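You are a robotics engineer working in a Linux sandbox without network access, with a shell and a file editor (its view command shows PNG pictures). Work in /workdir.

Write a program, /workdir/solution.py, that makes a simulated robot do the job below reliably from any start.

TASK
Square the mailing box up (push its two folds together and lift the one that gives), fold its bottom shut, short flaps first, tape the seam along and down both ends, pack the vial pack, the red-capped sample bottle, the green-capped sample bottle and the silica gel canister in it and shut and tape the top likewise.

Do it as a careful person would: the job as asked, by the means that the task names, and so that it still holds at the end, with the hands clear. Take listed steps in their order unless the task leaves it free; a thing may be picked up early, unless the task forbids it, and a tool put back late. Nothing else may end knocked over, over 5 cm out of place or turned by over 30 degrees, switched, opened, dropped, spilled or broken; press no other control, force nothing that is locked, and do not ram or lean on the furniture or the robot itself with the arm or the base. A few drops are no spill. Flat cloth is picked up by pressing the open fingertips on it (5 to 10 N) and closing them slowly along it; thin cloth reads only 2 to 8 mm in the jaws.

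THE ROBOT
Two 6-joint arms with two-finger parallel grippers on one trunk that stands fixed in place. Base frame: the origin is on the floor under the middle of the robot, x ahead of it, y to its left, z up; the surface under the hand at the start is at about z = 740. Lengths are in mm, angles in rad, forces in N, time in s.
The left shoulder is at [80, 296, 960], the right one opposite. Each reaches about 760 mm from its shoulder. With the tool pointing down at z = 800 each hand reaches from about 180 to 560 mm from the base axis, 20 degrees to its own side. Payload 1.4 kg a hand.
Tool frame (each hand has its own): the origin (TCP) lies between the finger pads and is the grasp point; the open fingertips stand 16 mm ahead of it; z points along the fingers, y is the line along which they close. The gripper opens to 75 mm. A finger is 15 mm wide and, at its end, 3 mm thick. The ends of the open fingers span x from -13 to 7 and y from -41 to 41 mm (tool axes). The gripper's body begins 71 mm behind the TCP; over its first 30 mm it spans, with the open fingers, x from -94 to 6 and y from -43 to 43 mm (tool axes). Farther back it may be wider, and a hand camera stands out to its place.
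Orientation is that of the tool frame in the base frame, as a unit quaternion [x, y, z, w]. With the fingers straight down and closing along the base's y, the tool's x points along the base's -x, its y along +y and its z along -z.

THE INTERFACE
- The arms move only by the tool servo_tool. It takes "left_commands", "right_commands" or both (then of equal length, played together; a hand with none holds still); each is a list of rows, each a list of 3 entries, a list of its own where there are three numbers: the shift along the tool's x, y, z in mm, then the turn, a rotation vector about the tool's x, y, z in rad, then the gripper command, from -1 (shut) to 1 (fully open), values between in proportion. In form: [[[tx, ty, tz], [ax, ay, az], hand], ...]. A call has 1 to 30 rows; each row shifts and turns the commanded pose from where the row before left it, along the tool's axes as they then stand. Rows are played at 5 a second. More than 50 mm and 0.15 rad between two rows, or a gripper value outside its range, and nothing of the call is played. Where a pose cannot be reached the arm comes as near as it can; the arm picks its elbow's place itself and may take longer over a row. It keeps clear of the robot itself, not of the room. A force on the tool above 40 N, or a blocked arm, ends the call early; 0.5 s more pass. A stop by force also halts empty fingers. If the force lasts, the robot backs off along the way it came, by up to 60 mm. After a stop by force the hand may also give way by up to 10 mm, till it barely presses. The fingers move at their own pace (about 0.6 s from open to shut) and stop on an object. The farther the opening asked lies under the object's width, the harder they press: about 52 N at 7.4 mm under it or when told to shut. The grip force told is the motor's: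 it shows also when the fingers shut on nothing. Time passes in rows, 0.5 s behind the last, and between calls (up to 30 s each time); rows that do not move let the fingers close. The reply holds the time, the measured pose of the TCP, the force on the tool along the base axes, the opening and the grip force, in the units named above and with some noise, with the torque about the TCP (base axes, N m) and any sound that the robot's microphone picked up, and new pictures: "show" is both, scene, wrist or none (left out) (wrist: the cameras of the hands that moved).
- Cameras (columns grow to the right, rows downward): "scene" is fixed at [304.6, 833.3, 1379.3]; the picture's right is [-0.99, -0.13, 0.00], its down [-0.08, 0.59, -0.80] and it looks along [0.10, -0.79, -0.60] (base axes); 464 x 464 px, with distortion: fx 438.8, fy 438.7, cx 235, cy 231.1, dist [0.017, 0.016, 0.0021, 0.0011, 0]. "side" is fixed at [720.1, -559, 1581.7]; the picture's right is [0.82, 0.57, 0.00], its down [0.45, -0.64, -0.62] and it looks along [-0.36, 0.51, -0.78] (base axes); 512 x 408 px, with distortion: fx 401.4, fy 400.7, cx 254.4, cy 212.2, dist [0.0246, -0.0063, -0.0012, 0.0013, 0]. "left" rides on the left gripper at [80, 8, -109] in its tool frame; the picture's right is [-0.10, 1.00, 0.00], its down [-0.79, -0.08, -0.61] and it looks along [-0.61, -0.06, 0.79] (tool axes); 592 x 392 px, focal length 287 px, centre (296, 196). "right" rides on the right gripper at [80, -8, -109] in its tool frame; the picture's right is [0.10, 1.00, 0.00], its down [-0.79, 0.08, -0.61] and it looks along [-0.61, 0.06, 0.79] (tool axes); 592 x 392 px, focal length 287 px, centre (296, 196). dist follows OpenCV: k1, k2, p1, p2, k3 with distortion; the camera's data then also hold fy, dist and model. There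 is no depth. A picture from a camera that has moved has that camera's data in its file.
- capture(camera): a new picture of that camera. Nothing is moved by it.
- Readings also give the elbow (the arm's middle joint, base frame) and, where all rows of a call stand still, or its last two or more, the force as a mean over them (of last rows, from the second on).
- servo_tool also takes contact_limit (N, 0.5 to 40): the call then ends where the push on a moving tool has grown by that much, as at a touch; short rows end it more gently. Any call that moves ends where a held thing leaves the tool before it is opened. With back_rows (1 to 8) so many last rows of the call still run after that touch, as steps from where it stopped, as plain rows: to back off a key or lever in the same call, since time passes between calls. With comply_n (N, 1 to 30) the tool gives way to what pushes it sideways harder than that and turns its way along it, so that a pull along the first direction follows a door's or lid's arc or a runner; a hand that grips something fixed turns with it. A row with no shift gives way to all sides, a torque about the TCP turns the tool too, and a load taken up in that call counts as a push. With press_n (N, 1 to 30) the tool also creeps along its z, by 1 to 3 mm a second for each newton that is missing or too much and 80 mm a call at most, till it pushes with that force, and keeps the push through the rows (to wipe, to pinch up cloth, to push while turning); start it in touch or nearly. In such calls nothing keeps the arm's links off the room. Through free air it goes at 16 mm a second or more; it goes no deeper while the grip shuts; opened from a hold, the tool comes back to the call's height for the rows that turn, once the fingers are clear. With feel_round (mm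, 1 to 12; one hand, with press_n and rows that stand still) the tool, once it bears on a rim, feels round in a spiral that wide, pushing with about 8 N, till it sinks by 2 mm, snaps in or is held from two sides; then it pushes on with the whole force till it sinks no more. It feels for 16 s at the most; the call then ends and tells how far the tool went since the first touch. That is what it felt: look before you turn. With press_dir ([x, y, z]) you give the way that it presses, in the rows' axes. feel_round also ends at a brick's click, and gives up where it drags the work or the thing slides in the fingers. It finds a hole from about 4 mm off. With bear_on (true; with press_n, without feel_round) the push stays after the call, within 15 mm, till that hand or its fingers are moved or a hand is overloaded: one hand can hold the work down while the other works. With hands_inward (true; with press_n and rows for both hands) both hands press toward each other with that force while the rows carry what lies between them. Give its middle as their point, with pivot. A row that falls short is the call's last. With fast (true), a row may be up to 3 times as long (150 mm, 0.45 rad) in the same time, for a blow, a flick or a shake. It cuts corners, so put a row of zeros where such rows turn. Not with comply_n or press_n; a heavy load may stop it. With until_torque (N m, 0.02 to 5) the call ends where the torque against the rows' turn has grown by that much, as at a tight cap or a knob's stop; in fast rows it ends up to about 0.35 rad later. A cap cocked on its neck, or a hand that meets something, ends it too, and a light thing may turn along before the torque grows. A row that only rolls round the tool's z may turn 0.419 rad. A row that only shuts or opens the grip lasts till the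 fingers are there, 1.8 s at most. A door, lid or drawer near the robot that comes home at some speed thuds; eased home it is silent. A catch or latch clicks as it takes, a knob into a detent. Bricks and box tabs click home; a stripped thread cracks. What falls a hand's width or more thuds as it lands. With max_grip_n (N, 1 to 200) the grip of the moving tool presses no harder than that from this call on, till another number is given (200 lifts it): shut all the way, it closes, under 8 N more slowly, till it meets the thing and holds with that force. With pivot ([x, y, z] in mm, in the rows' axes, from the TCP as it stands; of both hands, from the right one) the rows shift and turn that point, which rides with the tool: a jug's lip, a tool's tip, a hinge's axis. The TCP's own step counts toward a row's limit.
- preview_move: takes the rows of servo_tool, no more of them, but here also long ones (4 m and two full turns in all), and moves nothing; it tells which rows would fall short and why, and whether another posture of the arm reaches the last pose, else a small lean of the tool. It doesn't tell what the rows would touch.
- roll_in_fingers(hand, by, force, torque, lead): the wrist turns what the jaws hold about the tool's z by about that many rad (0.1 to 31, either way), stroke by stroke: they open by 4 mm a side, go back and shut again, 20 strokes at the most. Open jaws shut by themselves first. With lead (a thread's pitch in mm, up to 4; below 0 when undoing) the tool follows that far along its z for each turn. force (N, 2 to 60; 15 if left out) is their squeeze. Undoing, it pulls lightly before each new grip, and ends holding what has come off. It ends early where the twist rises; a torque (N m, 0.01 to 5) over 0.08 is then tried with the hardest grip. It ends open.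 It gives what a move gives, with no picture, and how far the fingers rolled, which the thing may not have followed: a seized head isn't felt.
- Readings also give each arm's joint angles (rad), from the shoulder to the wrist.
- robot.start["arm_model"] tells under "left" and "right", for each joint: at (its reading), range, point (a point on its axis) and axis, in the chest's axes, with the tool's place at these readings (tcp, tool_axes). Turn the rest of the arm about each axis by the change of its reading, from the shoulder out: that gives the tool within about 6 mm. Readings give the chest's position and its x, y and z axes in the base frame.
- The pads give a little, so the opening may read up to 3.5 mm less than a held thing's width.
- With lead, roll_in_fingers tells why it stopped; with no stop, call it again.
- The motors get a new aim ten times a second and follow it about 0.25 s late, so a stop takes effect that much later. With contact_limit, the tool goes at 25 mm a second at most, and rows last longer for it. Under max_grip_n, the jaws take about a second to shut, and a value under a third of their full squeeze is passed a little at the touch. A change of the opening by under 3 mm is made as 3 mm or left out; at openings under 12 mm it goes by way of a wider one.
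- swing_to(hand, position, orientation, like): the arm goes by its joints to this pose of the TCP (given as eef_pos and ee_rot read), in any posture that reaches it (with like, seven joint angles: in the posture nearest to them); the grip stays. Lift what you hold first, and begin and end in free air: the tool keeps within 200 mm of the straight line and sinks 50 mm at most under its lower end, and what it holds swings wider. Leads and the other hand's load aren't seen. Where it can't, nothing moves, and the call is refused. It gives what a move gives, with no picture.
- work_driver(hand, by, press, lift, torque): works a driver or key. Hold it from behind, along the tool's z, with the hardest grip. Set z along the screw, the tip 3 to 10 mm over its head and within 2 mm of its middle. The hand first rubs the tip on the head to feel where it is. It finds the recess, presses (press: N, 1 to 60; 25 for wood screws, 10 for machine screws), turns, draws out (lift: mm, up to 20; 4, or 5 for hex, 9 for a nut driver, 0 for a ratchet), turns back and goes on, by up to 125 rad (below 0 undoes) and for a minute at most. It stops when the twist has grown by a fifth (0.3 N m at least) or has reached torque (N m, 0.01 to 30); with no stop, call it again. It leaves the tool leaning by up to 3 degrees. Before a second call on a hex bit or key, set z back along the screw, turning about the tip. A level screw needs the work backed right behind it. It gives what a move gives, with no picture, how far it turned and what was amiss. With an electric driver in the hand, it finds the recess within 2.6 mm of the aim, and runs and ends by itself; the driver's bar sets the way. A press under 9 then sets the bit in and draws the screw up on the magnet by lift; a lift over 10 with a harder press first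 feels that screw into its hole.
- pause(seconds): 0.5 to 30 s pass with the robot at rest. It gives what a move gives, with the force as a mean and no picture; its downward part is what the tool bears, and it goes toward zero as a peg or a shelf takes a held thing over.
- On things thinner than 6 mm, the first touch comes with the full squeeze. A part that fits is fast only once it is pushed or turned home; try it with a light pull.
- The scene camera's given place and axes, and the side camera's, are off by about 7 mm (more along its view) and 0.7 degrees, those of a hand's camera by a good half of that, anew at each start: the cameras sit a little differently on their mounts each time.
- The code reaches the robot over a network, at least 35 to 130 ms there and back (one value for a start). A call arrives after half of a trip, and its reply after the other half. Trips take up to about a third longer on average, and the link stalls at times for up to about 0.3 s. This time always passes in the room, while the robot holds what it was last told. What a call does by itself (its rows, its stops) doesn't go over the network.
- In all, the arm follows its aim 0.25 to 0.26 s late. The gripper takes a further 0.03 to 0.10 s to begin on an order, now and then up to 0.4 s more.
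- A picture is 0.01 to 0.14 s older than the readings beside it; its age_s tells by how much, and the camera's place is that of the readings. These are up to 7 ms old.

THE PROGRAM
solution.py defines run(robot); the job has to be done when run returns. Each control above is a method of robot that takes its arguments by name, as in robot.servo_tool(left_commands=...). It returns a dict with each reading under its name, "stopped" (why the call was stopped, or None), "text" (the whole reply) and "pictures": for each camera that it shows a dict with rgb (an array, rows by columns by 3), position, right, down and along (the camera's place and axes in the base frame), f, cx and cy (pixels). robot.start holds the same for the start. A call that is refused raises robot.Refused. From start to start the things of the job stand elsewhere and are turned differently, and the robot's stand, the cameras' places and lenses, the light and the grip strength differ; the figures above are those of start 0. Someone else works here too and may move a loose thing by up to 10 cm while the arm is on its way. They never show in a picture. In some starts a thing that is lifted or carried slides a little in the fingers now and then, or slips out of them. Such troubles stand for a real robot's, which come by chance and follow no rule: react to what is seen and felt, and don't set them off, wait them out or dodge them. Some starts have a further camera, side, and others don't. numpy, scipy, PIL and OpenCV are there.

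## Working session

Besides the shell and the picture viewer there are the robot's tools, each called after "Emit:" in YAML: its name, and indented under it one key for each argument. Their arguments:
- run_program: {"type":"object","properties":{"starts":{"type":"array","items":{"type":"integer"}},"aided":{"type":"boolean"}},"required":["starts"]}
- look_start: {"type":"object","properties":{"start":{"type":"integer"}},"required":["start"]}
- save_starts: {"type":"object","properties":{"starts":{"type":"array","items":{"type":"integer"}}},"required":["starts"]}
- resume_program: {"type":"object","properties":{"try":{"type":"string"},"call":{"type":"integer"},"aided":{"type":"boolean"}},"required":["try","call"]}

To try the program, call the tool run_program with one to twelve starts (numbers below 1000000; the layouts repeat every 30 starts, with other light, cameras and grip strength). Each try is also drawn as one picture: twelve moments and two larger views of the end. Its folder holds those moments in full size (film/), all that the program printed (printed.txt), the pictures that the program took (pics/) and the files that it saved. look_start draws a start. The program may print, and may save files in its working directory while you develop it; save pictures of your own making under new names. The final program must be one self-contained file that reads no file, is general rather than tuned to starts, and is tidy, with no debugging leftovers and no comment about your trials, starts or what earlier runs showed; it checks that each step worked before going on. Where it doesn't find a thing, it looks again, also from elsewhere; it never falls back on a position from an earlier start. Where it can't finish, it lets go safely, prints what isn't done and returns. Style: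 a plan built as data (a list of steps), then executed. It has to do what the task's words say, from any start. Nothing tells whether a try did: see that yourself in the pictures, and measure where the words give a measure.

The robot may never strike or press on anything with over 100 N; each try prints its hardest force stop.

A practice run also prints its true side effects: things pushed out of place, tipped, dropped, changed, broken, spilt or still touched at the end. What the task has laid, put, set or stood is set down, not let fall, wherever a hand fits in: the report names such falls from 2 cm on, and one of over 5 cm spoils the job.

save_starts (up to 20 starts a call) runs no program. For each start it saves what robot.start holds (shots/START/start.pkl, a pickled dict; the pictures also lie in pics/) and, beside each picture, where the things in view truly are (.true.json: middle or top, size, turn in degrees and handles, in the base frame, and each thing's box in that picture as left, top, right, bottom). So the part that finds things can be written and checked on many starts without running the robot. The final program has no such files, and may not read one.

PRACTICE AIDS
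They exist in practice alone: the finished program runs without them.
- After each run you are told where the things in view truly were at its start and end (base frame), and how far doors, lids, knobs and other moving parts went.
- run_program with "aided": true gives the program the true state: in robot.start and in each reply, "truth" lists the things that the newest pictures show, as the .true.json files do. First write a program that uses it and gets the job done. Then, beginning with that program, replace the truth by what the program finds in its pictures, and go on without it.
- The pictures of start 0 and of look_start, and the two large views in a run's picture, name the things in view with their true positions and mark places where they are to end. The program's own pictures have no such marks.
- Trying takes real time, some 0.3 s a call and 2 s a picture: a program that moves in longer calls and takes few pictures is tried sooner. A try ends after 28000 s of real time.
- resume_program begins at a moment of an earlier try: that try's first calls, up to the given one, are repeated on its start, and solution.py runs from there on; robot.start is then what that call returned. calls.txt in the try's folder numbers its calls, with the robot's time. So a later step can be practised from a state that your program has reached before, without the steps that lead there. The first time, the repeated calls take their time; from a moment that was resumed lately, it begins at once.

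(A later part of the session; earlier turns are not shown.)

View /workdir/tmp/m1.png

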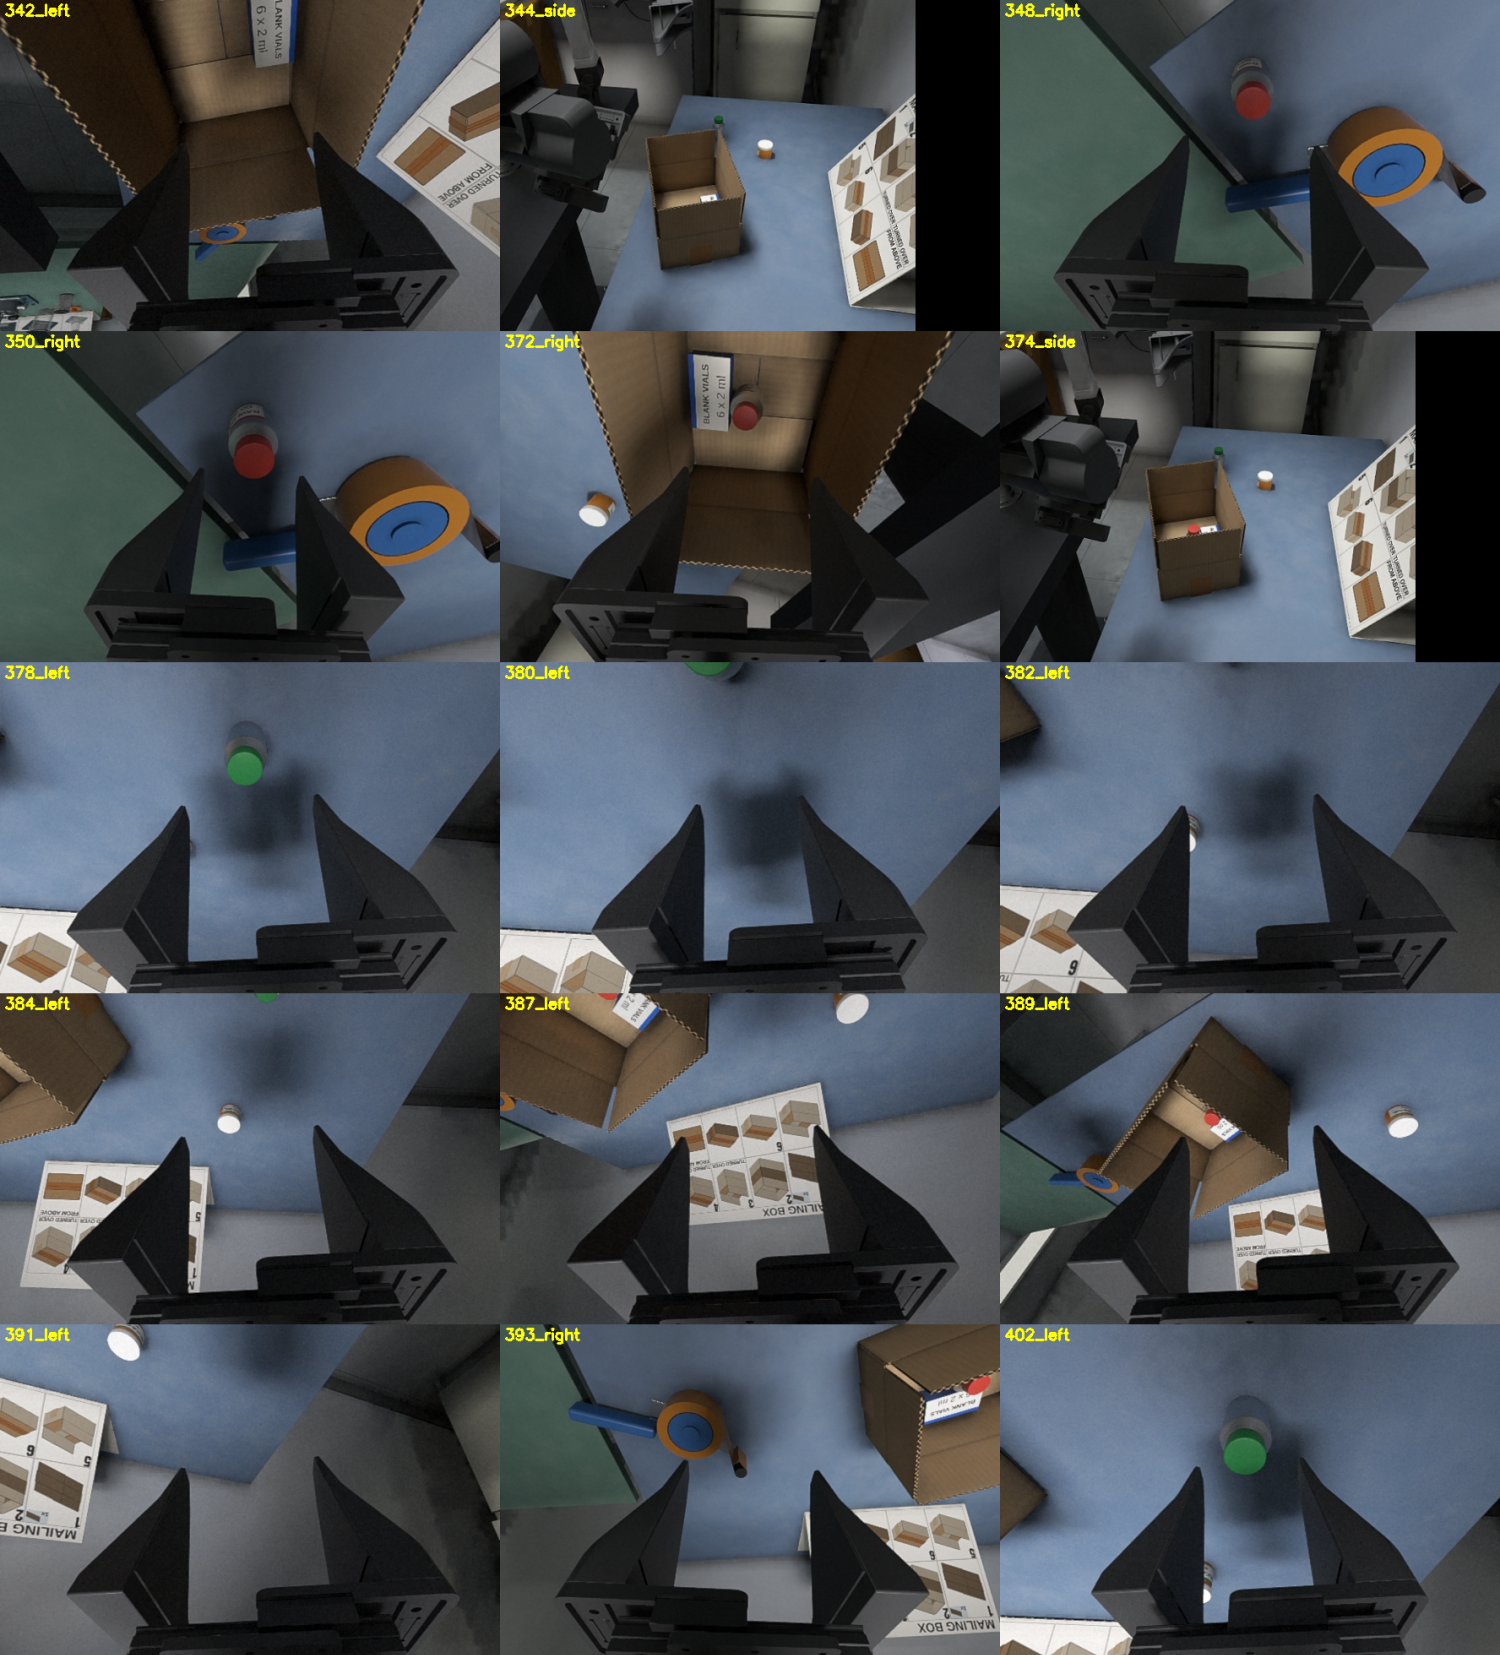

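View /workdir/tmp/m2.png

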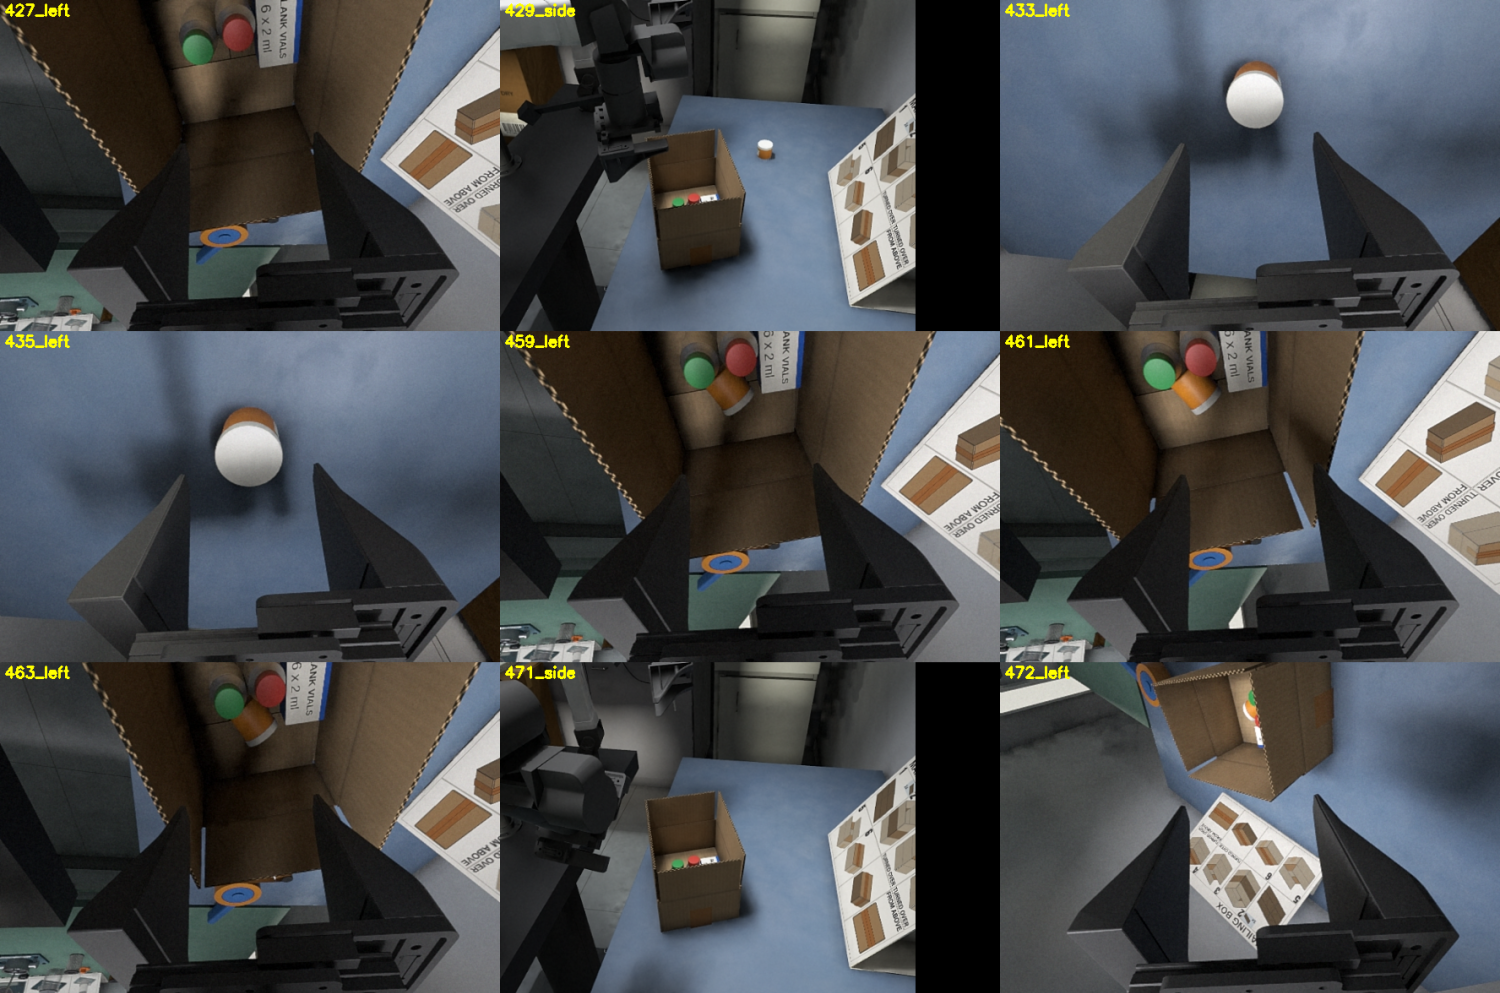

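View /workdir/tmp/m3.png

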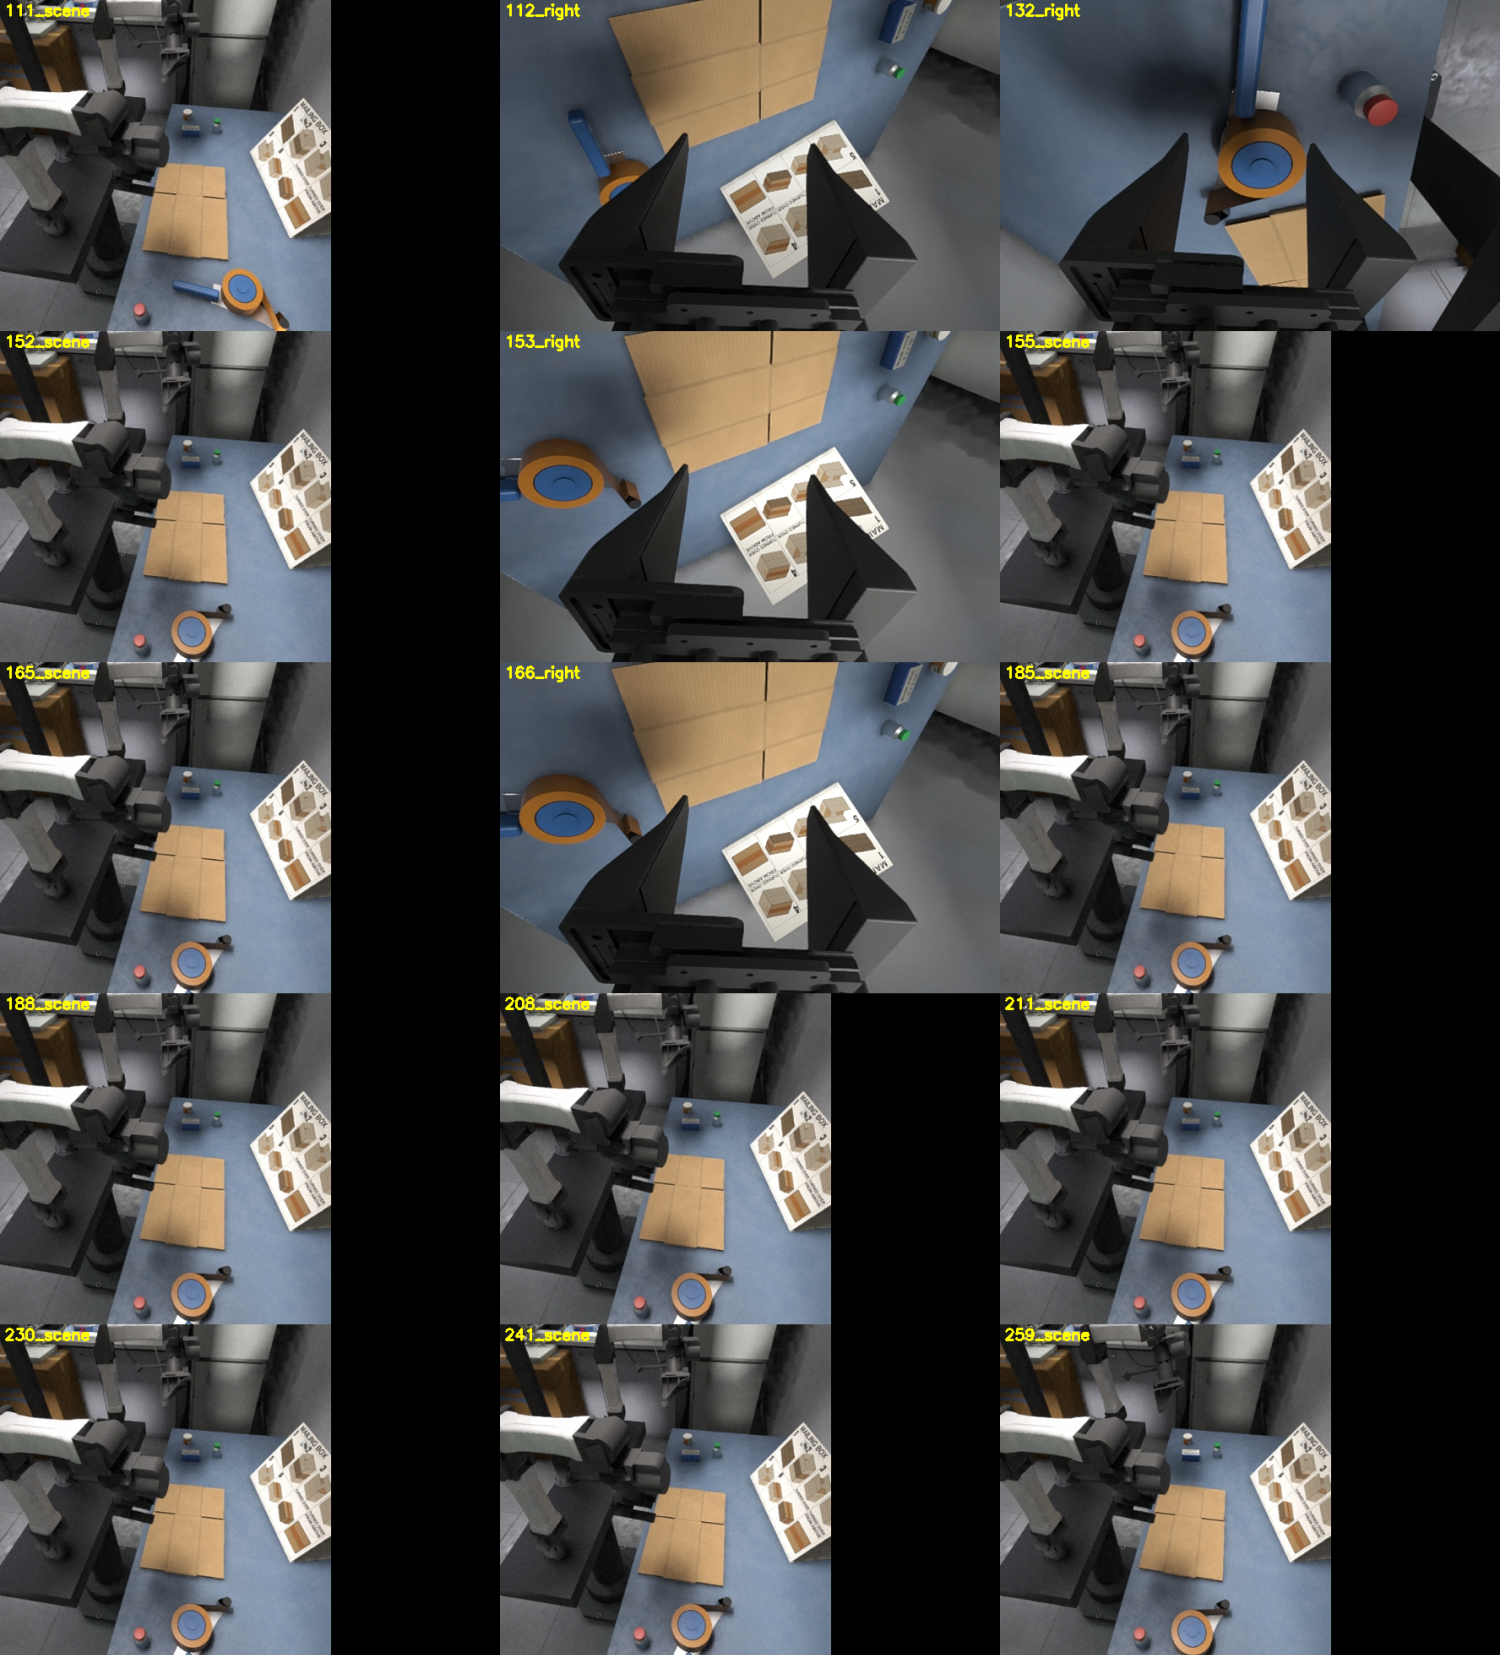

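```bash
cd /workdir; cat src/c_rig.py; sed -n 365,425p runs/097_start186/calls.txt | tr '\n' ';'; ls runs/097_start186/film runs/097_start196/film
```

```text
# ---------------------------------------------------------------- both arms

NONE = np.zeros(3)
DOWN = np.diag([-1.0, 1.0, -1.0])
SHUT, OPEN = -1.0, 1.0
FELL_SHORT = "out of reach"
Goal = namedtuple("Goal", "tool grip force at torque", defaults=(None, NONE, None, NONE))
Goal.__doc__ = "A true pose of the tool, its grip (None: as it is), and the force that it is to exert at a point."


def opening(width):
    return float(np.clip(width / 37.5 - 1, SHUT, OPEN))


def touching(point, rotation, tip, grip=None, force=NONE):
    """The goal that has the hand's point `tip` at `point`, and pushes there."""
    return Goal(pose(point - rotation @ tip, rotation), grip, force, point)


def gazing(hand, eye, target, roll=0.0):
    """The goal that has the hand's camera at `eye` and the target in the part of its picture that is free."""
    back = level(vec(60, 300 * SIDE[hand], 0) - eye)
    rotation = axes(target - eye, back + 0.3 * norm(back) * Z) @ turn(Z, roll) @ turn(Y, 17)
    return touching(eye, rotation, vec(80, 8 * SIDE[hand], -109))


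class Rig:
    """Moves the arms to true poses, and keeps what the robot last told."""

    def __init__(self, robot):
        self.robot, self.reply, self.heard = robot, robot.start, []
        self.arms = {hand: Arm(hand) for hand in HANDS}
        self.eyes = Eyes(self.arms)
        self.pictures = dict(robot.start["pictures"])
        self.balances = {name: Balance() for name in self.pictures}
        self.fixed = [name for name in ("scene", "side") if name in self.pictures]
        self.mounts = {hand: inverse(self.reading(hand)) @ camera_pose(self.pictures[hand]) for hand in HANDS}
        self.aim = {hand: self.reading(hand) for hand in HANDS}
        self.grip = {hand: opening(self.width(hand)) for hand in HANDS}
        self.adrift, self.held = set(), np.zeros((0, 4))

    def call(self, control, **arguments):
        try:
            reply = getattr(self.robot, control)(**arguments)
        except self.robot.Refused as reason:
            raise Trouble(f"the robot refused a move ({reason})") from None
        if "left_eef_pos" in reply:
            self.reply = reply
        self.heard += [line for line in reply["text"].split("\n") if line.startswith("heard")]
        return reply

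    def reading(self, hand):
        return pose(self.reply[hand + "_eef_pos"], Rotation.from_quat(self.reply[hand + "_ee_rot"]).as_matrix())

    def tool(self, hand):
        return self.arms[hand].true_pose(self.reading(hand))

    def point(self, hand, tip=NONE):
        return carry(self.tool(hand), tip)

    def width(self, hand):
        return self.reply[hand + "_width"]

    def outlook(self, name):
        """The camera's last picture, placed where the camera stands now: it tells what a new one would cover."""
        balls = np.vstack([self.arms[hand].balls(self.tool(hand), self.width(hand)) for hand in HANDS if hand != name] + [self.load()])
        reading = self.reading(name) if name in HANDS else None
        view = View(name, self.pictures[name], reading, balls, self.balances[name].gains)
        if name in HANDS:
            view.frame = view.given = view.reading @ self.mounts[name]
            view.hide_gripper(self.width(name))
        view.frame = self.eyes.camera(view)
        return view

    def view(self, name):
        self.pictures[name] = self.call("capture", camera=name)["pictures"][name]
        if name in HANDS:
            self.mounts[name] = inverse(self.reading(name)) @ camera_pose(self.pictures[name])
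        view = self.outlook(name)
        return self.outlook(name) if self.balances[name].learn(view) else view

    def load(self):
        """Balls that cover what the right hand holds."""
        return np.c_[carry(self.tool("right"), self.held[:, :3]), self.held[:, 3]]

    def within_reach(self, hand, tool, least=5):
        """The pose, leant outward about the grasp point as far as the arm needs."""
        axis = unit(cross(level(tool[:3, 3] - self.arms[hand].base), Z))
        poses = [pose(tool[:3, 3], turn(axis, lean) @ tool[:3, :3]) for lean in range(0, 61, 2)]
        return max(poses, key=lambda p: min(self.slack(hand, Goal(p), 4), least))

    def slack(self, hand, goal, reserve=0):
        """How far the goal lies within the arm's limits. A stretched arm reads false forces, so some reach may be kept in reserve."""
        return (self.arms[hand].slack(self.order(hand, goal)) - reserve * np.eye(7)[6]).min()

    def order(self, hand, goal):
        return self.arms[hand].order(goal.tool, goal.force, goal.at, goal.torque)

    def rows(self, starts, ends, pace, swing):
        """Commanded poses, one dict for each row, that lead the hands from starts to ends, as straight as the arms allow."""
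        def line(a, b, pace, swing):
            gaps = [gap_between(a[hand], b[hand]) for hand in b]
            count = int(max(max(norm(gap[:3]) / pace, norm(gap[3:]) / swing) for gap in gaps) + 0.999) or 1
            return [{hand: blend(a[hand], b[hand], (i + 1) / count) for hand in b} for i in range(count)]

        rows = [{hand: self.arms[hand].reachable(row[hand]) for hand in row} for row in line(starts, ends, pace, swing)]
        return [row for a, b in zip([starts] + rows, rows) for row in line(a, b, 49, 8.4)]

    def play(self, paths, pace, swing, hold, **options):
        """paths: for each hand a list of (commanded pose, grip). Returns why the robot stopped early, if it did."""
        now, grips, table = {hand: self.aim[hand] for hand in paths}, dict(self.grip), []
        for i in range(max(map(len, paths.values()))):
            stage = {hand: path[min(i, len(path) - 1)] for hand, path in paths.items()}
            grips = {hand: grips[hand] if grip is None else grip for hand, (_, grip) in stage.items()}
            table += [(row, grips) for row in self.rows(now, {hand: s[0] for hand, s in stage.items()}, pace, swing)]
            now = table[-1][0]
        table += table[-1:] * hold
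        for first in range(0, len(table), 30):
            commands = {hand + "_commands": [] for hand in paths}
            for row, grips in table[first:first + 30]:
                for hand in paths:
                    step = gap_between(self.aim[hand], row[hand])
                    commands[hand + "_commands"].append([step[:3].tolist(), np.radians(step[3:]).tolist(), float(grips[hand])])
                    self.aim[hand], self.grip[hand] = row[hand], grips[hand]
            try:
                reply = self.call("servo_tool", **commands, **options)
            except Trouble:
                self.lose_aim()
                raise
            if reply["stopped"]:
                self.lose_aim()
                return reply["stopped"]
            misses = re.findall(r"short by ([\d.]+) mm and ([\d.]+) rad", reply["text"])
            if misses:
                self.adrift |= set(paths)
            if sum(float(shift) + 100 * float(swing) for shift, swing in misses) > 25:
                return FELL_SHORT
        return None

    def lose_aim(self):
        self.aim, self.adrift = {hand: self.reading(hand) for hand in HANDS}, set(HANDS)

    def move(self, pace=25, swing=7, hold=0, options=None, **goals):
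        """Leads each named hand straight through its goal or list of goals."""
        paths = {hand: [(self.order(hand, goal), goal.grip) for goal in ([path] if isinstance(path, Goal) else path)]
                 for hand, path in goals.items()}
        stopped = self.play(paths, pace, swing, hold, **options or {})
        if stopped:
            raise Trouble(f"a move was cut short ({stopped})")

    def travel(self, pace=40, **goals):
        """Takes each named hand through free air to its goal, turning all joints evenly."""
        paths = {}
        for hand, goal in goals.items():
            arm = self.arms[hand]
            end = arm.reachable(self.order(hand, goal))
            first, last = arm.solve(self.aim[hand])[0], arm.solve(end)[0]
            paths[hand] = [(arm.tool(q), goal.grip) for q in np.linspace(first, last, 7)[1:-1]] + [(end, goal.grip)]
        stopped = self.play(paths, pace, 8.2, 0)
        if stopped not in (None, FELL_SHORT):
            raise Trouble(f"a move was cut short ({stopped})")
        for hand in sorted(self.adrift & set(goals)):
            self.aim[hand] = end = paths[hand][-1][0]
            self.call("swing_to", hand=hand, position=end[:3, 3].tolist(), like=list(self.reply[hand + "_joint angles"]),
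                      orientation=Rotation.from_matrix(end[:3, :3]).as_quat().tolist())
            self.adrift.discard(hand)

    def settle(self, tolerance=2.0, **goals):
        """Moves to the goals in free air and takes out what the joints' friction and sag leave."""
        self.move(pace=15, hold=1, **goals)
        for _ in range(2):
            misses = {hand: gap_between(self.tool(hand), goal.tool) for hand, goal in goals.items()}
            if all(norm(miss[:3]) < tolerance for miss in misses.values()):
                break
            self.play({hand: [(self.aim[hand] @ nudge(np.clip(miss * 0.85, -10, 10)), None)] for hand, miss in misses.items()}, 10, 4, 1)

    def move_on(self, hand, start, end, pace):
        """Moves as from start to end, and keeps what settling has added to the command."""
        stopped = self.play({hand: [(self.aim[hand] @ inverse(start) @ end, None)]}, pace, 4, 1)
        if stopped:
            raise Trouble(f"a move was cut short ({stopped})")

    def set_grip(self, hand, grip, **options):
        self.play({hand: [(self.aim[hand], grip)]}, 25, 7, 2, **options)

    def pause(self, seconds):
        self.call("pause", seconds=seconds)


365 706.2 s servo_tool;366 707.1 s servo_tool;367 707.9 s servo_tool;368 708.7 s servo_tool;369 710.7 s servo_tool;370 711.8 s servo_tool;371 713.6 s servo_tool;372 714.6 s servo_tool;373 716.0 s servo_tool;374 717.6 s servo_tool;375 718.8 s servo_tool;376 720.1 s servo_tool;377 721.9 s servo_tool;378 724.6 s servo_tool;379 727.1 s servo_tool;380 728.1 s swing_to;381 728.2 s capture;382 731.6 s servo_tool;383 731.8 s capture;384 732.2 s capture;385 735.9 s servo_tool;386 738.7 s servo_tool;387 738.8 s capture;388 740.3 s servo_tool;389 740.4 s capture;390 741.6 s servo_tool;391 742.5 s servo_tool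;392 744.2 s servo_tool;393 747.8 s servo_tool;394 750.2 s servo_tool;395 751.9 s servo_tool;396 757.3 s servo_tool;397 759.8 s servo_tool;398 760.6 s servo_tool;399 761.6 s servo_tool;400 762.4 s servo_tool;401 763.3 s servo_tool;402 764.7 s servo_tool;403 765.6 s servo_tool;404 766.8 s servo_tool;405 768.0 s servo_tool;406 769.2 s servo_tool;407 770.6 s servo_tool;408 772.8 s servo_tool;409 773.7 s servo_tool;410 775.8 s servo_tool;411 776.7 s swing_to;412 776.8 s capture;413 778.9 s servo_tool;414 778.9 s capture;415 781.0 s servo_tool;416 781.0 s capture;417 782.8 s pause;418 784.0 s servo_tool;419 786.1 s servo_tool;420 787.3 s servo_tool;421 789.4 s servo_tool;422 792.4 s servo_tool;423 792.6 s capture;424 793.0 s capture;425 797.7 s servo_tool;runs/097_start186/film:
00_0s.png
01_56s.png
02_92s.png
03_118s.png
04_167s.png
05_235s.png
06_316s.png
07_441s.png
08_604s.png
09_708s.png
10_830s.png
11_924s.png

runs/097_start196/film:
00_0s.png
01_54s.png
02_92s.png
03_130s.png
04_174s.png
05_226s.png
06_310s.png
07_365s.png
08_441s.png
09_492s.png
10_552s.png
11_601s.png
```

```bash
cd /workdir; cat src/e_things.py; sed -n 130,320p runs/097_start196/calls.txt | sed 's/servo_tool/sv/; s/capture/c/' | tr '\n' ';'
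```

```text
# ---------------------------------------------------------------- the loose things

def disc(*radii):
    return np.array([r * heading(a + r) for r in radii for a in range(0, 360, 20)])


def oblong(x0, x1, y0, y1):
    """Points round a rectangle."""
    xs, ys = np.linspace(x0, x1, 14), np.linspace(y0, y1, 5)
    return np.array([(x, y, 0) for x in xs for y in (y0, y1)] + [(x, y, 0) for x in (x0, x1) for y in ys])


def border(corners, offset):
    """Points round a polygon, that far outside it. Its corners run clockwise."""
    return np.vstack([np.linspace(a, b, int(norm(b - a) / 8) + 2)[1:-1] + offset * unit(cross(Z, b - a))
                      for a, b in zip(corners, np.roll(corners, -1, 0))])


def abreast(points, *offsets):
    """The points, repeated at these offsets along y."""
    return np.vstack([points + offset * Y for offset in offsets])


Mark = namedtuple("Mark", "colour inside outside")
Mark.__doc__ = "Points on a thing that have a colour as seen from above, and points round them that have not."


@dataclass(frozen=True)
class Kind:
    """A thing as it rests on the table. Its first mark is a patch of that radius at that height.

    The fingers hold it at the height `held_at`; on its way down the hand checks its place from the heights in `looks`.
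    """
    name: str
    height: float
    radius: float
    held_at: float
    width: float
    marks: tuple
    period: float = 0.0
    looks: tuple = (75, 36)


def bottle(colour):
    return Kind(f"{colour}-capped sample bottle", 70, 13, 69, 27, (Mark(colour, disc(5, 11), disc(16, 22)),))


def on_its_side(kind):
    """A bottle that has fallen over: the cap at the origin, and the body toward -x, where it hides the table."""
    marks = (Mark(kind.marks[0].colour, oblong(-3, 3, -9, 9), oblong(-15, 15, -21, 21)),
             Mark("table", oblong(-80, 22, -33, 33), oblong(-58, -22, -7, 7)))
    return replace(kind, height=21, radius=9, held_at=23, width=38, marks=marks, period=360, looks=())


VIALS = Kind("vial pack", 38, 19, 33, 45, (Mark("white", np.vstack([oblong(-36, 36, -15, 18), oblong(-30, 30, -12, 2)]),
                                                np.vstack([oblong(-42, 42, -21, 24), oblong(-50, 50, -28, 31)])),), 180)
RED, GREEN = bottle("red"), bottle("green")
CANISTER = Kind("silica gel canister", 42, 22, 35, 44, (Mark("white", disc(10, 20), disc(25, 33)),))
GUN = Kind("tape gun", 54, 37, 29, 22, (Mark("blue", np.vstack([disc(20, 34), oblong(-180, -72, -32, -17) - 8 * Z]),
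                                             np.vstack([disc(41, 48), oblong(-200, -58, -39, -10) - 8 * Z])),), 360, (130,))
ITEMS = (VIALS, RED, GREEN, CANISTER)

# The overturned gun shows its grey plate, and beside it, at the origin, a piece of the roll's blue core.
GUN_PLATE = np.array([(-75, 11, 0), (-75, 66, 0), (50, 80, 0), (101, 92, 0), (108, 84, 0), (33, 11, 0)], float)
OVERTURNED = replace(GUN, height=57, radius=11, width=27, marks=(
    Mark("blue", np.vstack([oblong(-14, 14, -5, 7), oblong(-160, -90, 45, 56) - 17 * Z]), oblong(-42, 42, -20, 18)),
    Mark("grey", border(GUN_PLATE, -4), border(GUN_PLATE, 5))))

# The gun may also stand on its edge: on its roll, at the origin, with the core toward y, and on its handle's end, toward -x.
ROLL_RIM = np.array([55 * vec(sin(angle), 0, cos(angle) - 1) for angle in range(-36, 37, 8)])
HANDLE_LINE = np.linspace(vec(-160, 0, -91), vec(-70, 0, -56), 12)
ON_EDGE = replace(GUN, height=110, radius=24, held_at=96, width=52, marks=(
    Mark("orange", abreast(np.vstack([ROLL_RIM, vec(78, 0, 38)]), -19, -8, 8, 19),
         np.vstack([abreast(ROLL_RIM, -40, -31), abreast(ROLL_RIM * vec(0.6, 0, 0) - 45 * Z, 33, 38)])),
    Mark("blue", abreast(HANDLE_LINE, -10, -4, 4, 10), abreast(HANDLE_LINE, -36, -28, 28, 36))))
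FALLEN = {RED.name: (on_its_side(RED),), GREEN.name: (on_its_side(GREEN),), GUN.name: (OVERTURNED, ON_EDGE)}


def colours(view):
    """Masks of the colours that tell the things apart, judged against the table's own blue and its brightness near by."""
    red, green, blue = np.moveaxis(view.colour + 6, 2, 0)
    cool, verdant = hues(view.colour)
    cool, glaring = cool - Balance.TABLE_BLUE, np.minimum(red, blue) > 228
    table = ((np.abs(cool + 0.01) < 0.16) * (np.abs(verdant) < 0.09) * ~glaring * view.free).astype(np.float32)
    laid, seen = Chart.lay(view, np.dstack([cool, green]), TABLE)
    laid = laid[seen & Chart.MIDDLE & (laid[..., 0] > -0.24)]
    light = np.median(laid[:, 1]) if len(laid) > 300 else 110
    near = (cv2.blur(green * table, (101, 101)) + 0.02 * light) / (cv2.blur(table, (101, 101)) + 0.02)
    pale = (np.abs(cool + 0.35) < 0.17) & (red < 1.2 * green) & (green < 1.15 * red)
    masks = {"red": (red > 1.45 * green) & (green ** 3 < red * blue ** 2),
             "green": verdant > 0.33,
             "white": glaring | pale & (green > 0.9 * np.minimum(light, near)),
             "grey": (np.abs(cool + 0.29) < 0.13) & (np.abs(verdant) < 0.07),
             "blue": (cool > 0.24) & (blue > green),
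             "orange": (red > 1.7 * blue) & (green > blue) & (red > 1.1 * green),
             "table": table}
    return {name: mask.astype(np.float32) for name, mask in masks.items()}


def colour_mask(view, name):
    view.masks = view.masks or colours(view)
    return view.masks[name]


def match(mark, height, views, places):
    """How well the mark fits the pictures at each place (x, y, angle): 1 at best."""
    points = np.vstack([mark.inside, mark.outside])
    c, s = cos(places[:, 2:]), sin(places[:, 2:])
    world = np.stack([places[:, :1] + c * points[:, 0] - s * points[:, 1], places[:, 1:2] + s * points[:, 0] + c * points[:, 1],
                      np.broadcast_to(points[:, 2] + height, (len(places), len(points)))], -1)
    total, count, middle = np.zeros(world.shape[:2]), np.full(world.shape[:2], 1e-6), world.mean((0, 1))
    for view in views:
        if view.sees(middle + disc(0, 25)).mean() > 0.3:
            pixels, ray = view.project(world), view.frame[:3, 3] - middle
            weight = view.sample(view.free, pixels) * unit(ray)[2] ** 2 / norm(ray)
            total, count = total + weight * view.sample(colour_mask(view, mark.colour), pixels), count + weight
    share = np.where(count > 1e-4, total / count, 0.5)
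    return share[:, :len(mark.inside)].mean(1) - share[:, len(mark.inside):].mean(1)


def refine(kind, views, near, turns=(0,)):
    """The best fit of the thing close to a pose, and the pose that has it."""
    place = vec(*near[:2, 3], azimuth(near[:3, 0]))
    for step, turns in ((4, turns), (2, np.arange(-6, 7, 1.5)), (1, np.arange(-2, 2.1, 0.5))):
        shifts = np.arange(-3, 4) * step
        places = place + np.stack(np.meshgrid(shifts, shifts, turns if kind.period else [0]), -1).reshape(-1, 3)
        fits = np.mean([match(mark, near[2, 3] + kind.height, views, places) for mark in kind.marks], 0)
        place = places[fits > fits.max() - 0.01].mean(0) if step < 4 else places[fits.argmax()]
    return fits.max(), pose(level(place, near[2, 3]), turn(Z, place[2]))


def spot(kind, views, region, ground=TABLE):
    """The best fit of a thing in that region of the chart, and its pose: None if the views do not show it."""
    evidence, count = 0, 0.3
    for view in views:
        mask, seen = Chart.lay(view, colour_mask(view, kind.marks[0].colour), ground + kind.height)
        evidence, count = evidence + mask * seen, count + seen
    offsets = np.hypot(*np.mgrid[-12:13, -12:13]) * Chart.CELL
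    core, ring = offsets < kind.radius, (offsets > kind.radius + 6) & (offsets < kind.radius + 22)
    scores = cv2.filter2D(evidence / count, -1, core / core.sum() - ring / ring.sum()) * region
    fits = [(0.5, None)]
    while len(fits) < 6 and scores.max() > 0.15:
        point = level(Chart.XY[np.unravel_index(scores.argmax(), scores.shape)], ground)
        scores[Chart.distance(point) < 30] = 0
        fits.append(refine(kind, views, pose(point), np.arange(-kind.period / 2, kind.period / 2 + 1, 5)))
    return max((fit for fit in fits if fit[1] is None or region[Chart.distance(fit[1][:3, 3]) < 8].any()), key=lambda fit: fit[0])


def best_form(forms, views, region, ground=TABLE):
    """The form of a thing that fits the views best, and its pose."""
    (_, place), form = max(((spot(form, views, region, ground), form) for form in forms), key=lambda found: found[0][0])
    return form, place


def bare_table(views):
    """The cells of the chart where the pictures show the table top. Its colour beyond its straight edges is floor."""
    votes, count = 0, 0.1
    for view in views:
        mask, seen = Chart.lay(view, colour_mask(view, "table"), TABLE)
        votes, count = votes + mask * seen, count + seen

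    def edge(angle, least):
        """How sharply the colour ends in that direction from the table's middle, and the cells short of that line."""
        out = np.maximum(((Chart.XY - vec(550, 0)) @ heading(angle)[:2] - least) / Chart.CELL, 0).astype(int)
        totals = np.bincount(out.ravel(), (votes / count).ravel() ** 4, 10)[1:]
        steps = totals[:-4] - totals[4:]
        return steps.max(), out <= steps.argmax() + 2

    front = max(range(120, 241), key=lambda angle: edge(angle, 100)[0])
    within = edge(front, 100)[1] & edge(front - 90, 380)[1] & edge(front + 90, 380)[1]
    return (cv2.medianBlur((votes > 0.34 * count + 0.07).astype(np.uint8), 5) > 0) & within


def hull(cells):
    outline = cv2.convexHull(cv2.findNonZero(cells.astype(np.uint8)))
    return cv2.fillConvexPoly(np.zeros(cells.shape, np.uint8), outline, 1) > 0


130 226.0 s c;131 226.2 s c;132 229.8 s sv;133 232.4 s sv;134 234.4 s sv;135 235.5 s sv;136 236.5 s sv;137 239.3 s sv;138 242.3 s sv;139 242.4 s c;140 242.7 s c;141 246.9 s sv;142 248.3 s sv;143 250.3 s sv;144 252.8 s sv;145 254.0 s sv;146 255.4 s sv;147 257.0 s sv;148 257.7 s sv;149 259.2 s pause;150 260.4 s sv;151 265.5 s sv;152 266.7 s sv;153 271.9 s sv;154 273.7 s sv;155 274.5 s swing_to;156 275.3 s swing_to;157 275.4 s c;158 275.7 s c;159 278.0 s sv;160 278.1 s c;161 278.5 s c;162 283.4 s sv;163 284.7 s sv;164 286.7 s sv;165 289.3 s sv;166 290.5 s sv;167 291.8 s sv;168 293.4 s sv;169 294.1 s sv;170 295.7 s pause;171 296.9 s sv;172 302.0 s sv;173 303.2 s sv;174 308.3 s sv;175 310.1 s sv;176 310.9 s swing_to;177 311.7 s swing_to;178 311.8 s c;179 312.2 s c;180 314.5 s sv;181 314.7 s c;182 315.0 s c;183 318.4 s sv;184 320.0 s sv;185 322.1 s sv;186 324.7 s sv;187 325.8 s sv;188 327.2 s sv;189 328.8 s sv;190 329.5 s sv;191 331.1 s pause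;192 332.3 s sv;193 337.4 s sv;194 338.6 s sv;195 343.7 s sv;196 345.5 s sv;197 346.2 s swing_to;198 347.1 s swing_to;199 347.2 s c;200 347.6 s c;201 349.8 s sv;202 349.9 s c;203 350.2 s c;204 353.8 s sv;205 356.4 s sv;206 358.4 s sv;207 359.4 s sv;208 362.0 s sv;209 365.0 s sv;210 365.2 s c;211 365.5 s c;212 369.0 s sv;213 370.6 s sv;214 372.5 s sv;215 375.1 s sv;216 376.3 s sv;217 377.6 s sv;218 379.2 s sv;219 385.9 s sv;220 387.5 s pause;221 389.4 s sv;222 392.1 s sv;223 393.7 s sv;224 397.6 s sv;225 399.4 s sv;226 400.4 s swing_to;227 400.6 s c;228 400.9 s c;229 403.1 s sv;230 403.3 s c;231 403.6 s c;232 407.1 s sv;233 409.7 s sv;234 411.7 s sv;235 413.0 s sv;236 414.4 s sv;237 415.6 s sv;238 418.8 s sv;239 421.8 s sv;240 421.9 s c;241 422.2 s c;242 425.9 s sv;243 428.4 s sv;244 430.4 s sv;245 431.8 s sv;246 433.2 s sv;247 434.5 s sv;248 437.7 s sv;249 440.8 s sv;250 441.0 s c;251 441.4 s c;252 446.6 s sv;253 449.1 s sv;254 451.1 s sv;255 452.5 s sv;256 453.9 s sv;257 455.2 s sv;258 458.4 s sv;259 461.6 s sv;260 461.8 s c;261 462.1 s c;262 465.6 s sv;263 466.9 s sv;264 468.9 s sv;265 471.5 s sv;266 474.3 s sv;267 478.5 s sv;268 480.1 s pause;269 481.2 s sv;270 485.1 s sv;271 486.6 s sv;272 490.1 s sv;273 491.8 s sv;274 492.0 s c;275 497.5 s c;276 509.8 s sv;277 509.9 s c;278 513.6 s sv;279 516.4 s sv;280 520.9 s sv;281 522.4 s sv;282 524.0 s sv;283 525.4 s sv;284 528.8 s sv;285 531.8 s sv;286 532.0 s c;287 532.2 s c;288 535.7 s sv;289 538.3 s sv;290 541.1 s sv;291 542.6 s sv;292 544.2 s sv;293 545.6 s sv;294 549.1 s sv;295 552.1 s sv;296 552.3 s c;297 552.5 s c;298 556.1 s sv;299 558.9 s sv;300 560.9 s sv;301 562.2 s sv;302 563.6 s sv;303 564.7 s sv;304 568.0 s sv;305 571.1 s sv;306 571.3 s c;307 571.6 s c;308 575.6 s sv;309 577.0 s sv;310 579.0 s sv;311 581.5 s sv;312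 584.3 s sv;313 588.5 s sv;314 590.1 s pause;315 591.2 s sv;316 594.9 s sv;317 596.4 s sv;318 599.7 s sv;319 601.5 s sv;
```

```bash
cd /workdir; grep -n "def order" -A28 src/b_arm.py; grep -l -E "fold did not give|slipped over its fold|blocked" runs/0[7-9]*/printed.txt | while read f; do echo $f; grep -E "square|span|stop \[" $f | cut -c1-150 | head -8; done; grep -c swing_to runs/097_*/calls.txt; cat src/dev.py | head -80
```

```text
78:    def order(self, tool, force=np.zeros(3), at=None, torque=np.zeros(3)):
79-        """The pose to command so that the tool truly stands at `tool` while it exerts that force and torque."""
80-        tool = inverse(self.footing(self.errors)) @ tool
81-        q = self.solve(tool)[0]
82-        plain, points, joint_axes = self.chain(q)
83-        lever = (tool[:3, 3] if at is None else at) - points
84-        load = np.cross(joint_axes, lever) @ force / 1000 + joint_axes @ torque
85-        return self.tool(q + load / self.STIFFNESS - np.radians(self.errors[:6])) @ inverse(plain) @ tool
86-
87-    def balls(self, tool, width):
88-        """Balls that cover the arm and its hand."""
89-        q = self.solve(tool)[0]
90-        _, shoulder, elbow, joint, wrist, _ = self.chain(q)[1]
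91-        parts = [beads(shoulder, elbow, 55, 7), beads(elbow, joint, 70, 6), beads(joint, wrist, 52, 3),
92-                 beads(wrist, carry(tool, vec(-44, 0, -110)), 48, 3),
93-                 beads(carry(tool, vec(0, 0, -125)), carry(tool, vec(80, 0, -109)), 24, 4)]
94-        for side in (-1, 1):
95-            y = side * (width / 2 + 5)
96-            for a, b, radius in ((vec(-3, y, 8), vec(-10, y, -70), 14), (vec(-15, y, -5), vec(-75, y, -70), 18),
97-                                 (vec(-75, 30 * side, -88), vec(-10, 30 * side, -88), 30)):
98-                parts.append(beads(carry(tool, a), carry(tool, b), radius, 5))
99-        return np.vstack(parts)
100-
101-
runs/074_start22/printed.txt
runs/078_start32/printed.txt
runs/079_start36/printed.txt
square the box up: the fold did not give
runs/079_start59/printed.txt
square the box up: a move was cut short (stopped in row 4 (left hand): the force on the tool passed its limit at 40 N (the readings are from after the
square the box up: a move was cut short (stopped in row 5 (left hand): the force on the tool passed its limit at 40 N (the readings are from after the
square the box up: a move was cut short (stopped in row 6 (right hand): the arm was blocked; the commanded pose is now the measured one)
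square the box up: a move was cut short (stopped in row 5 (left hand): the force on the tool passed its limit at 40 N (the readings are from after the
Not done: square the box up; stand it bottom up
runs/080_start59/printed.txt
runs/080_start62/printed.txt
runs/080_start66/printed.txt
square the box up: the fold did not give
runs/091_start157/printed.txt
square the box up: the fold did not give
square the box up: a move was cut short (stopped in row 2 (right hand): the arm was blocked (hand on something outside); the commanded pose is now the
runs/092_start165/printed.txt
square the box up: the fold did not give
square the box up: a move was cut short (stopped in row 2 (right hand): the arm was blocked (hand on something outside); the commanded pose is now the
runs/096_start175/printed.txt
square the box up: the fold did not give
runs/097_start196/printed.txt
square the box up: the fold did not give
square the box up: a move was cut short (stopped in row 1 (right hand): the arm was blocked (hand on something outside); the commanded pose is now the
square the box up: a move was cut short (stopped in row 1 (right hand): the arm was blocked (hand on something outside); the commanded pose is now the
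square the box up: a move was cut short (stopped in row 1 (right hand): the arm was blocked (hand on something outside); the commanded pose is now the
square the box up: a finger has slipped over its fold
square the box up: a finger has slipped over its fold
square the box up: a finger has slipped over its fold
Not done: square the box up; stand it bottom up; bottom: fold the short flaps; bottom: fold the far long flap; bottom: fold the near long flap; bottom
runs/097_start176/calls.txt:0
runs/097_start186/calls.txt:2
runs/097_start187/calls.txt:0
runs/097_start188/calls.txt:0
runs/097_start189/calls.txt:4
runs/097_start190/calls.txt:0
runs/097_start191/calls.txt:0
runs/097_start192/calls.txt:0
runs/097_start193/calls.txt:0
runs/097_start194/calls.txt:0
runs/097_start195/calls.txt:4
runs/097_start196/calls.txt:7


# ================= DEV =================
import pickle, base64, time, traceback
np.set_printoptions(precision=1,suppress=True,linewidth=220)
LOG=[]; SNAP=[]; TR={}; VIEWS=[]; BASE=0; RESUME=None; ONLY=None; UPTO=None; FITS=[]
def _pack(o):
    if isinstance(o,Spy): return {'__spy':1}
    if isinstance(o,tuple) and hasattr(o,'_fields'): return {'__nt':type(o).__name__,'v':[_pack(x) for x in o]}
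    if isinstance(o,set): return set(o)
    if isinstance(o,Kind): return {'__k':o.name}
    if isinstance(o,dict) and 'rgb' in o: return dict(o,rgb=None,__shape=o['rgb'].shape)
    if isinstance(o,dict): return {k:_pack(v) for k,v in o.items() if k not in(('pictures','truth','arm_model') if 'text' in o else ())}
    if isinstance(o,(list,tuple)): return type(o)(_pack(x) for x in o)
    if hasattr(o,'__dict__') and type(o).__name__ in globals(): return {'__c':type(o).__name__,'v':_pack(o.__dict__)}
    return o
def _unpack(o,spy):
    if isinstance(o,dict):
        if '__spy' in o: return spy
        if '__k' in o: return [k for k in (*ITEMS,GUN) if k.name==o['__k']][0]
        if '__shape' in o: return dict(o,rgb=np.zeros(o['__shape'],np.uint8))
        if '__nt' in o: return globals()[o['__nt']](*[_unpack(x,spy) for x in o['v']])
        if o.get('__c')=='Hue': return None
        if '__c' in o:
            x=object.__new__(globals()[o['__c']]); x.__dict__.update(_unpack(o['v'],spy)); return x
        return {k:_unpack(v,spy) for k,v in o.items()}
    if isinstance(o,(list,tuple)): return type(o)(_unpack(x,spy) for x in o)
    return o
class Spy:
    def __init__(s,r): s._r=r; s.start=r.start; s.Refused=r.Refused; s._take('start',r.start)
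    def _take(s,n,r):
        LOG.append((n,{k:v for k,v in r.items() if k not in('pictures','arm_model')},JOB and dict(JOB.rig.aim)))
        for t in r.get('truth') or []: TR[t['name'].replace('mailing box ','')]=dict(t,at=len(LOG))
        if r.get('stopped'): print('  !stop',BASE+len(LOG)-1,r['stopped'][:150])
    def __getattr__(s,n):
        def f(**k):
            try: r=getattr(s._r,n)(**k)
            except s.Refused: LOG.append((n,{},None)); raise
            s._take(n,r); return r
        return f
JOB=None
_view=Rig.view
def _v(self,name):
    v=_view(self,name); v.no=BASE+len(LOG)-1; VIEWS.append((v.no,name,v.reading,self.reply.get(name+'_width'),v.balls,self.eyes.errors.copy())); return v
Rig.view=_v
_fit=Eyes.fit
def _f(self,views,box,loose,*a,**k):
    r=_fit(self,views,box,loose,*a,**k); FITS.append(([getattr(v,'no',0) for v in views],_pack(box),loose,_pack(r.box),r.share,r.counts)); return r
Eyes.fit=_f
def sh(n): return ''.join(w[0] for w in n.split())
def truebox():
    """true frame origin and long axis from the newest truth"""
    m=TR.get('mailing box'); k=max((TR[n] for n in('back wall','left wall','right wall') if n in TR),key=lambda t:t['at'],default=None)
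    if not m or not k: return None
    fl=max((TR[n] for n in('front bottom flap','front top flap','back bottom flap','back top flap') if n in TR),key=lambda t:t['at'])
    z=-vec(*k['axis']) if 0 else vec(*k['axis']); x=heading(m['yaw']) if abs(fl['axis'][2])<.05 else vec(*fl['axis']); return vec(*m['centre']),x,z
def T(tag='',cams=None):
    if JOB is None: return
    for c in (JOB.rig.fixed if cams is None else cams): JOB.rig.view(c)
    tell(tag)
def tell(tag=''):
    b=JOB.box; o=''; t=truebox() if TR else None
    if b is not None:
        o=f"box {b.frame[:3,3].round()} az{azimuth(b.frame[:3,0]):.0f} sh{b.shear:.0f} fl{b.flaps[1].round()}"
        if t:
            w=b.corners()[:4].mean(1)[[0,2]]; e=min((t[0]-x for x in w),key=norm); o+=f" err{e.round()} {wrap(azimuth(t[1])-azimuth(b.frame[:3,0]),180):.1f}"
    print(f"[{BASE+len(LOG)-1} t{JOB.rig.reply['time_s']:.0f}] {tag}",o,' '.join(f"{sh(n)}={t['now']:.0f}" for n,t in TR.items() if 'now' in t and abs(t['now'])>3 and n not in('right wall','back wall')))
def truelid():
    t=truebox(); b=JOB.box
    if not t: return lid(b)
    x=level(t[1]); x=unit(x)*np.sign(x@b.frame[:3,0]); n=cross(Z,x); c=t[0]-86.75*n*np.sign((t[0]-b.middle)@n)
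    ws=[vec(*TR[k]['centre']) for k in('left wall','right wall') if k in TR and TR[k]['at']==TR['mailing box']['at']]
    if ws: c=c+x*np.mean([(w-c)@x-121.75*np.sign((w-c)@x) for w in ws])
    return pose(c+50.5*Z,axes(Z,x))
def gtrue(job):
    from scipy.optimize import least_squares
    t=TR['blue tape gun']; c=vec(*t['centre']); v=vec(*t['handles'][0])-c; G0=gun_pose(job)[:3,:3]
    def res(w):
        G=turn(w)@G0; hz=np.hypot(*G[:2,0])
        return np.r_[(G@vec(-94,-16.8,0)-v)/.5,(np.degrees(np.arccos(G[2,2]))-t['tilt'])/.4,wrap(azimuth(G[:,0])-t['yaw'])*hz/.4,w/3]
```

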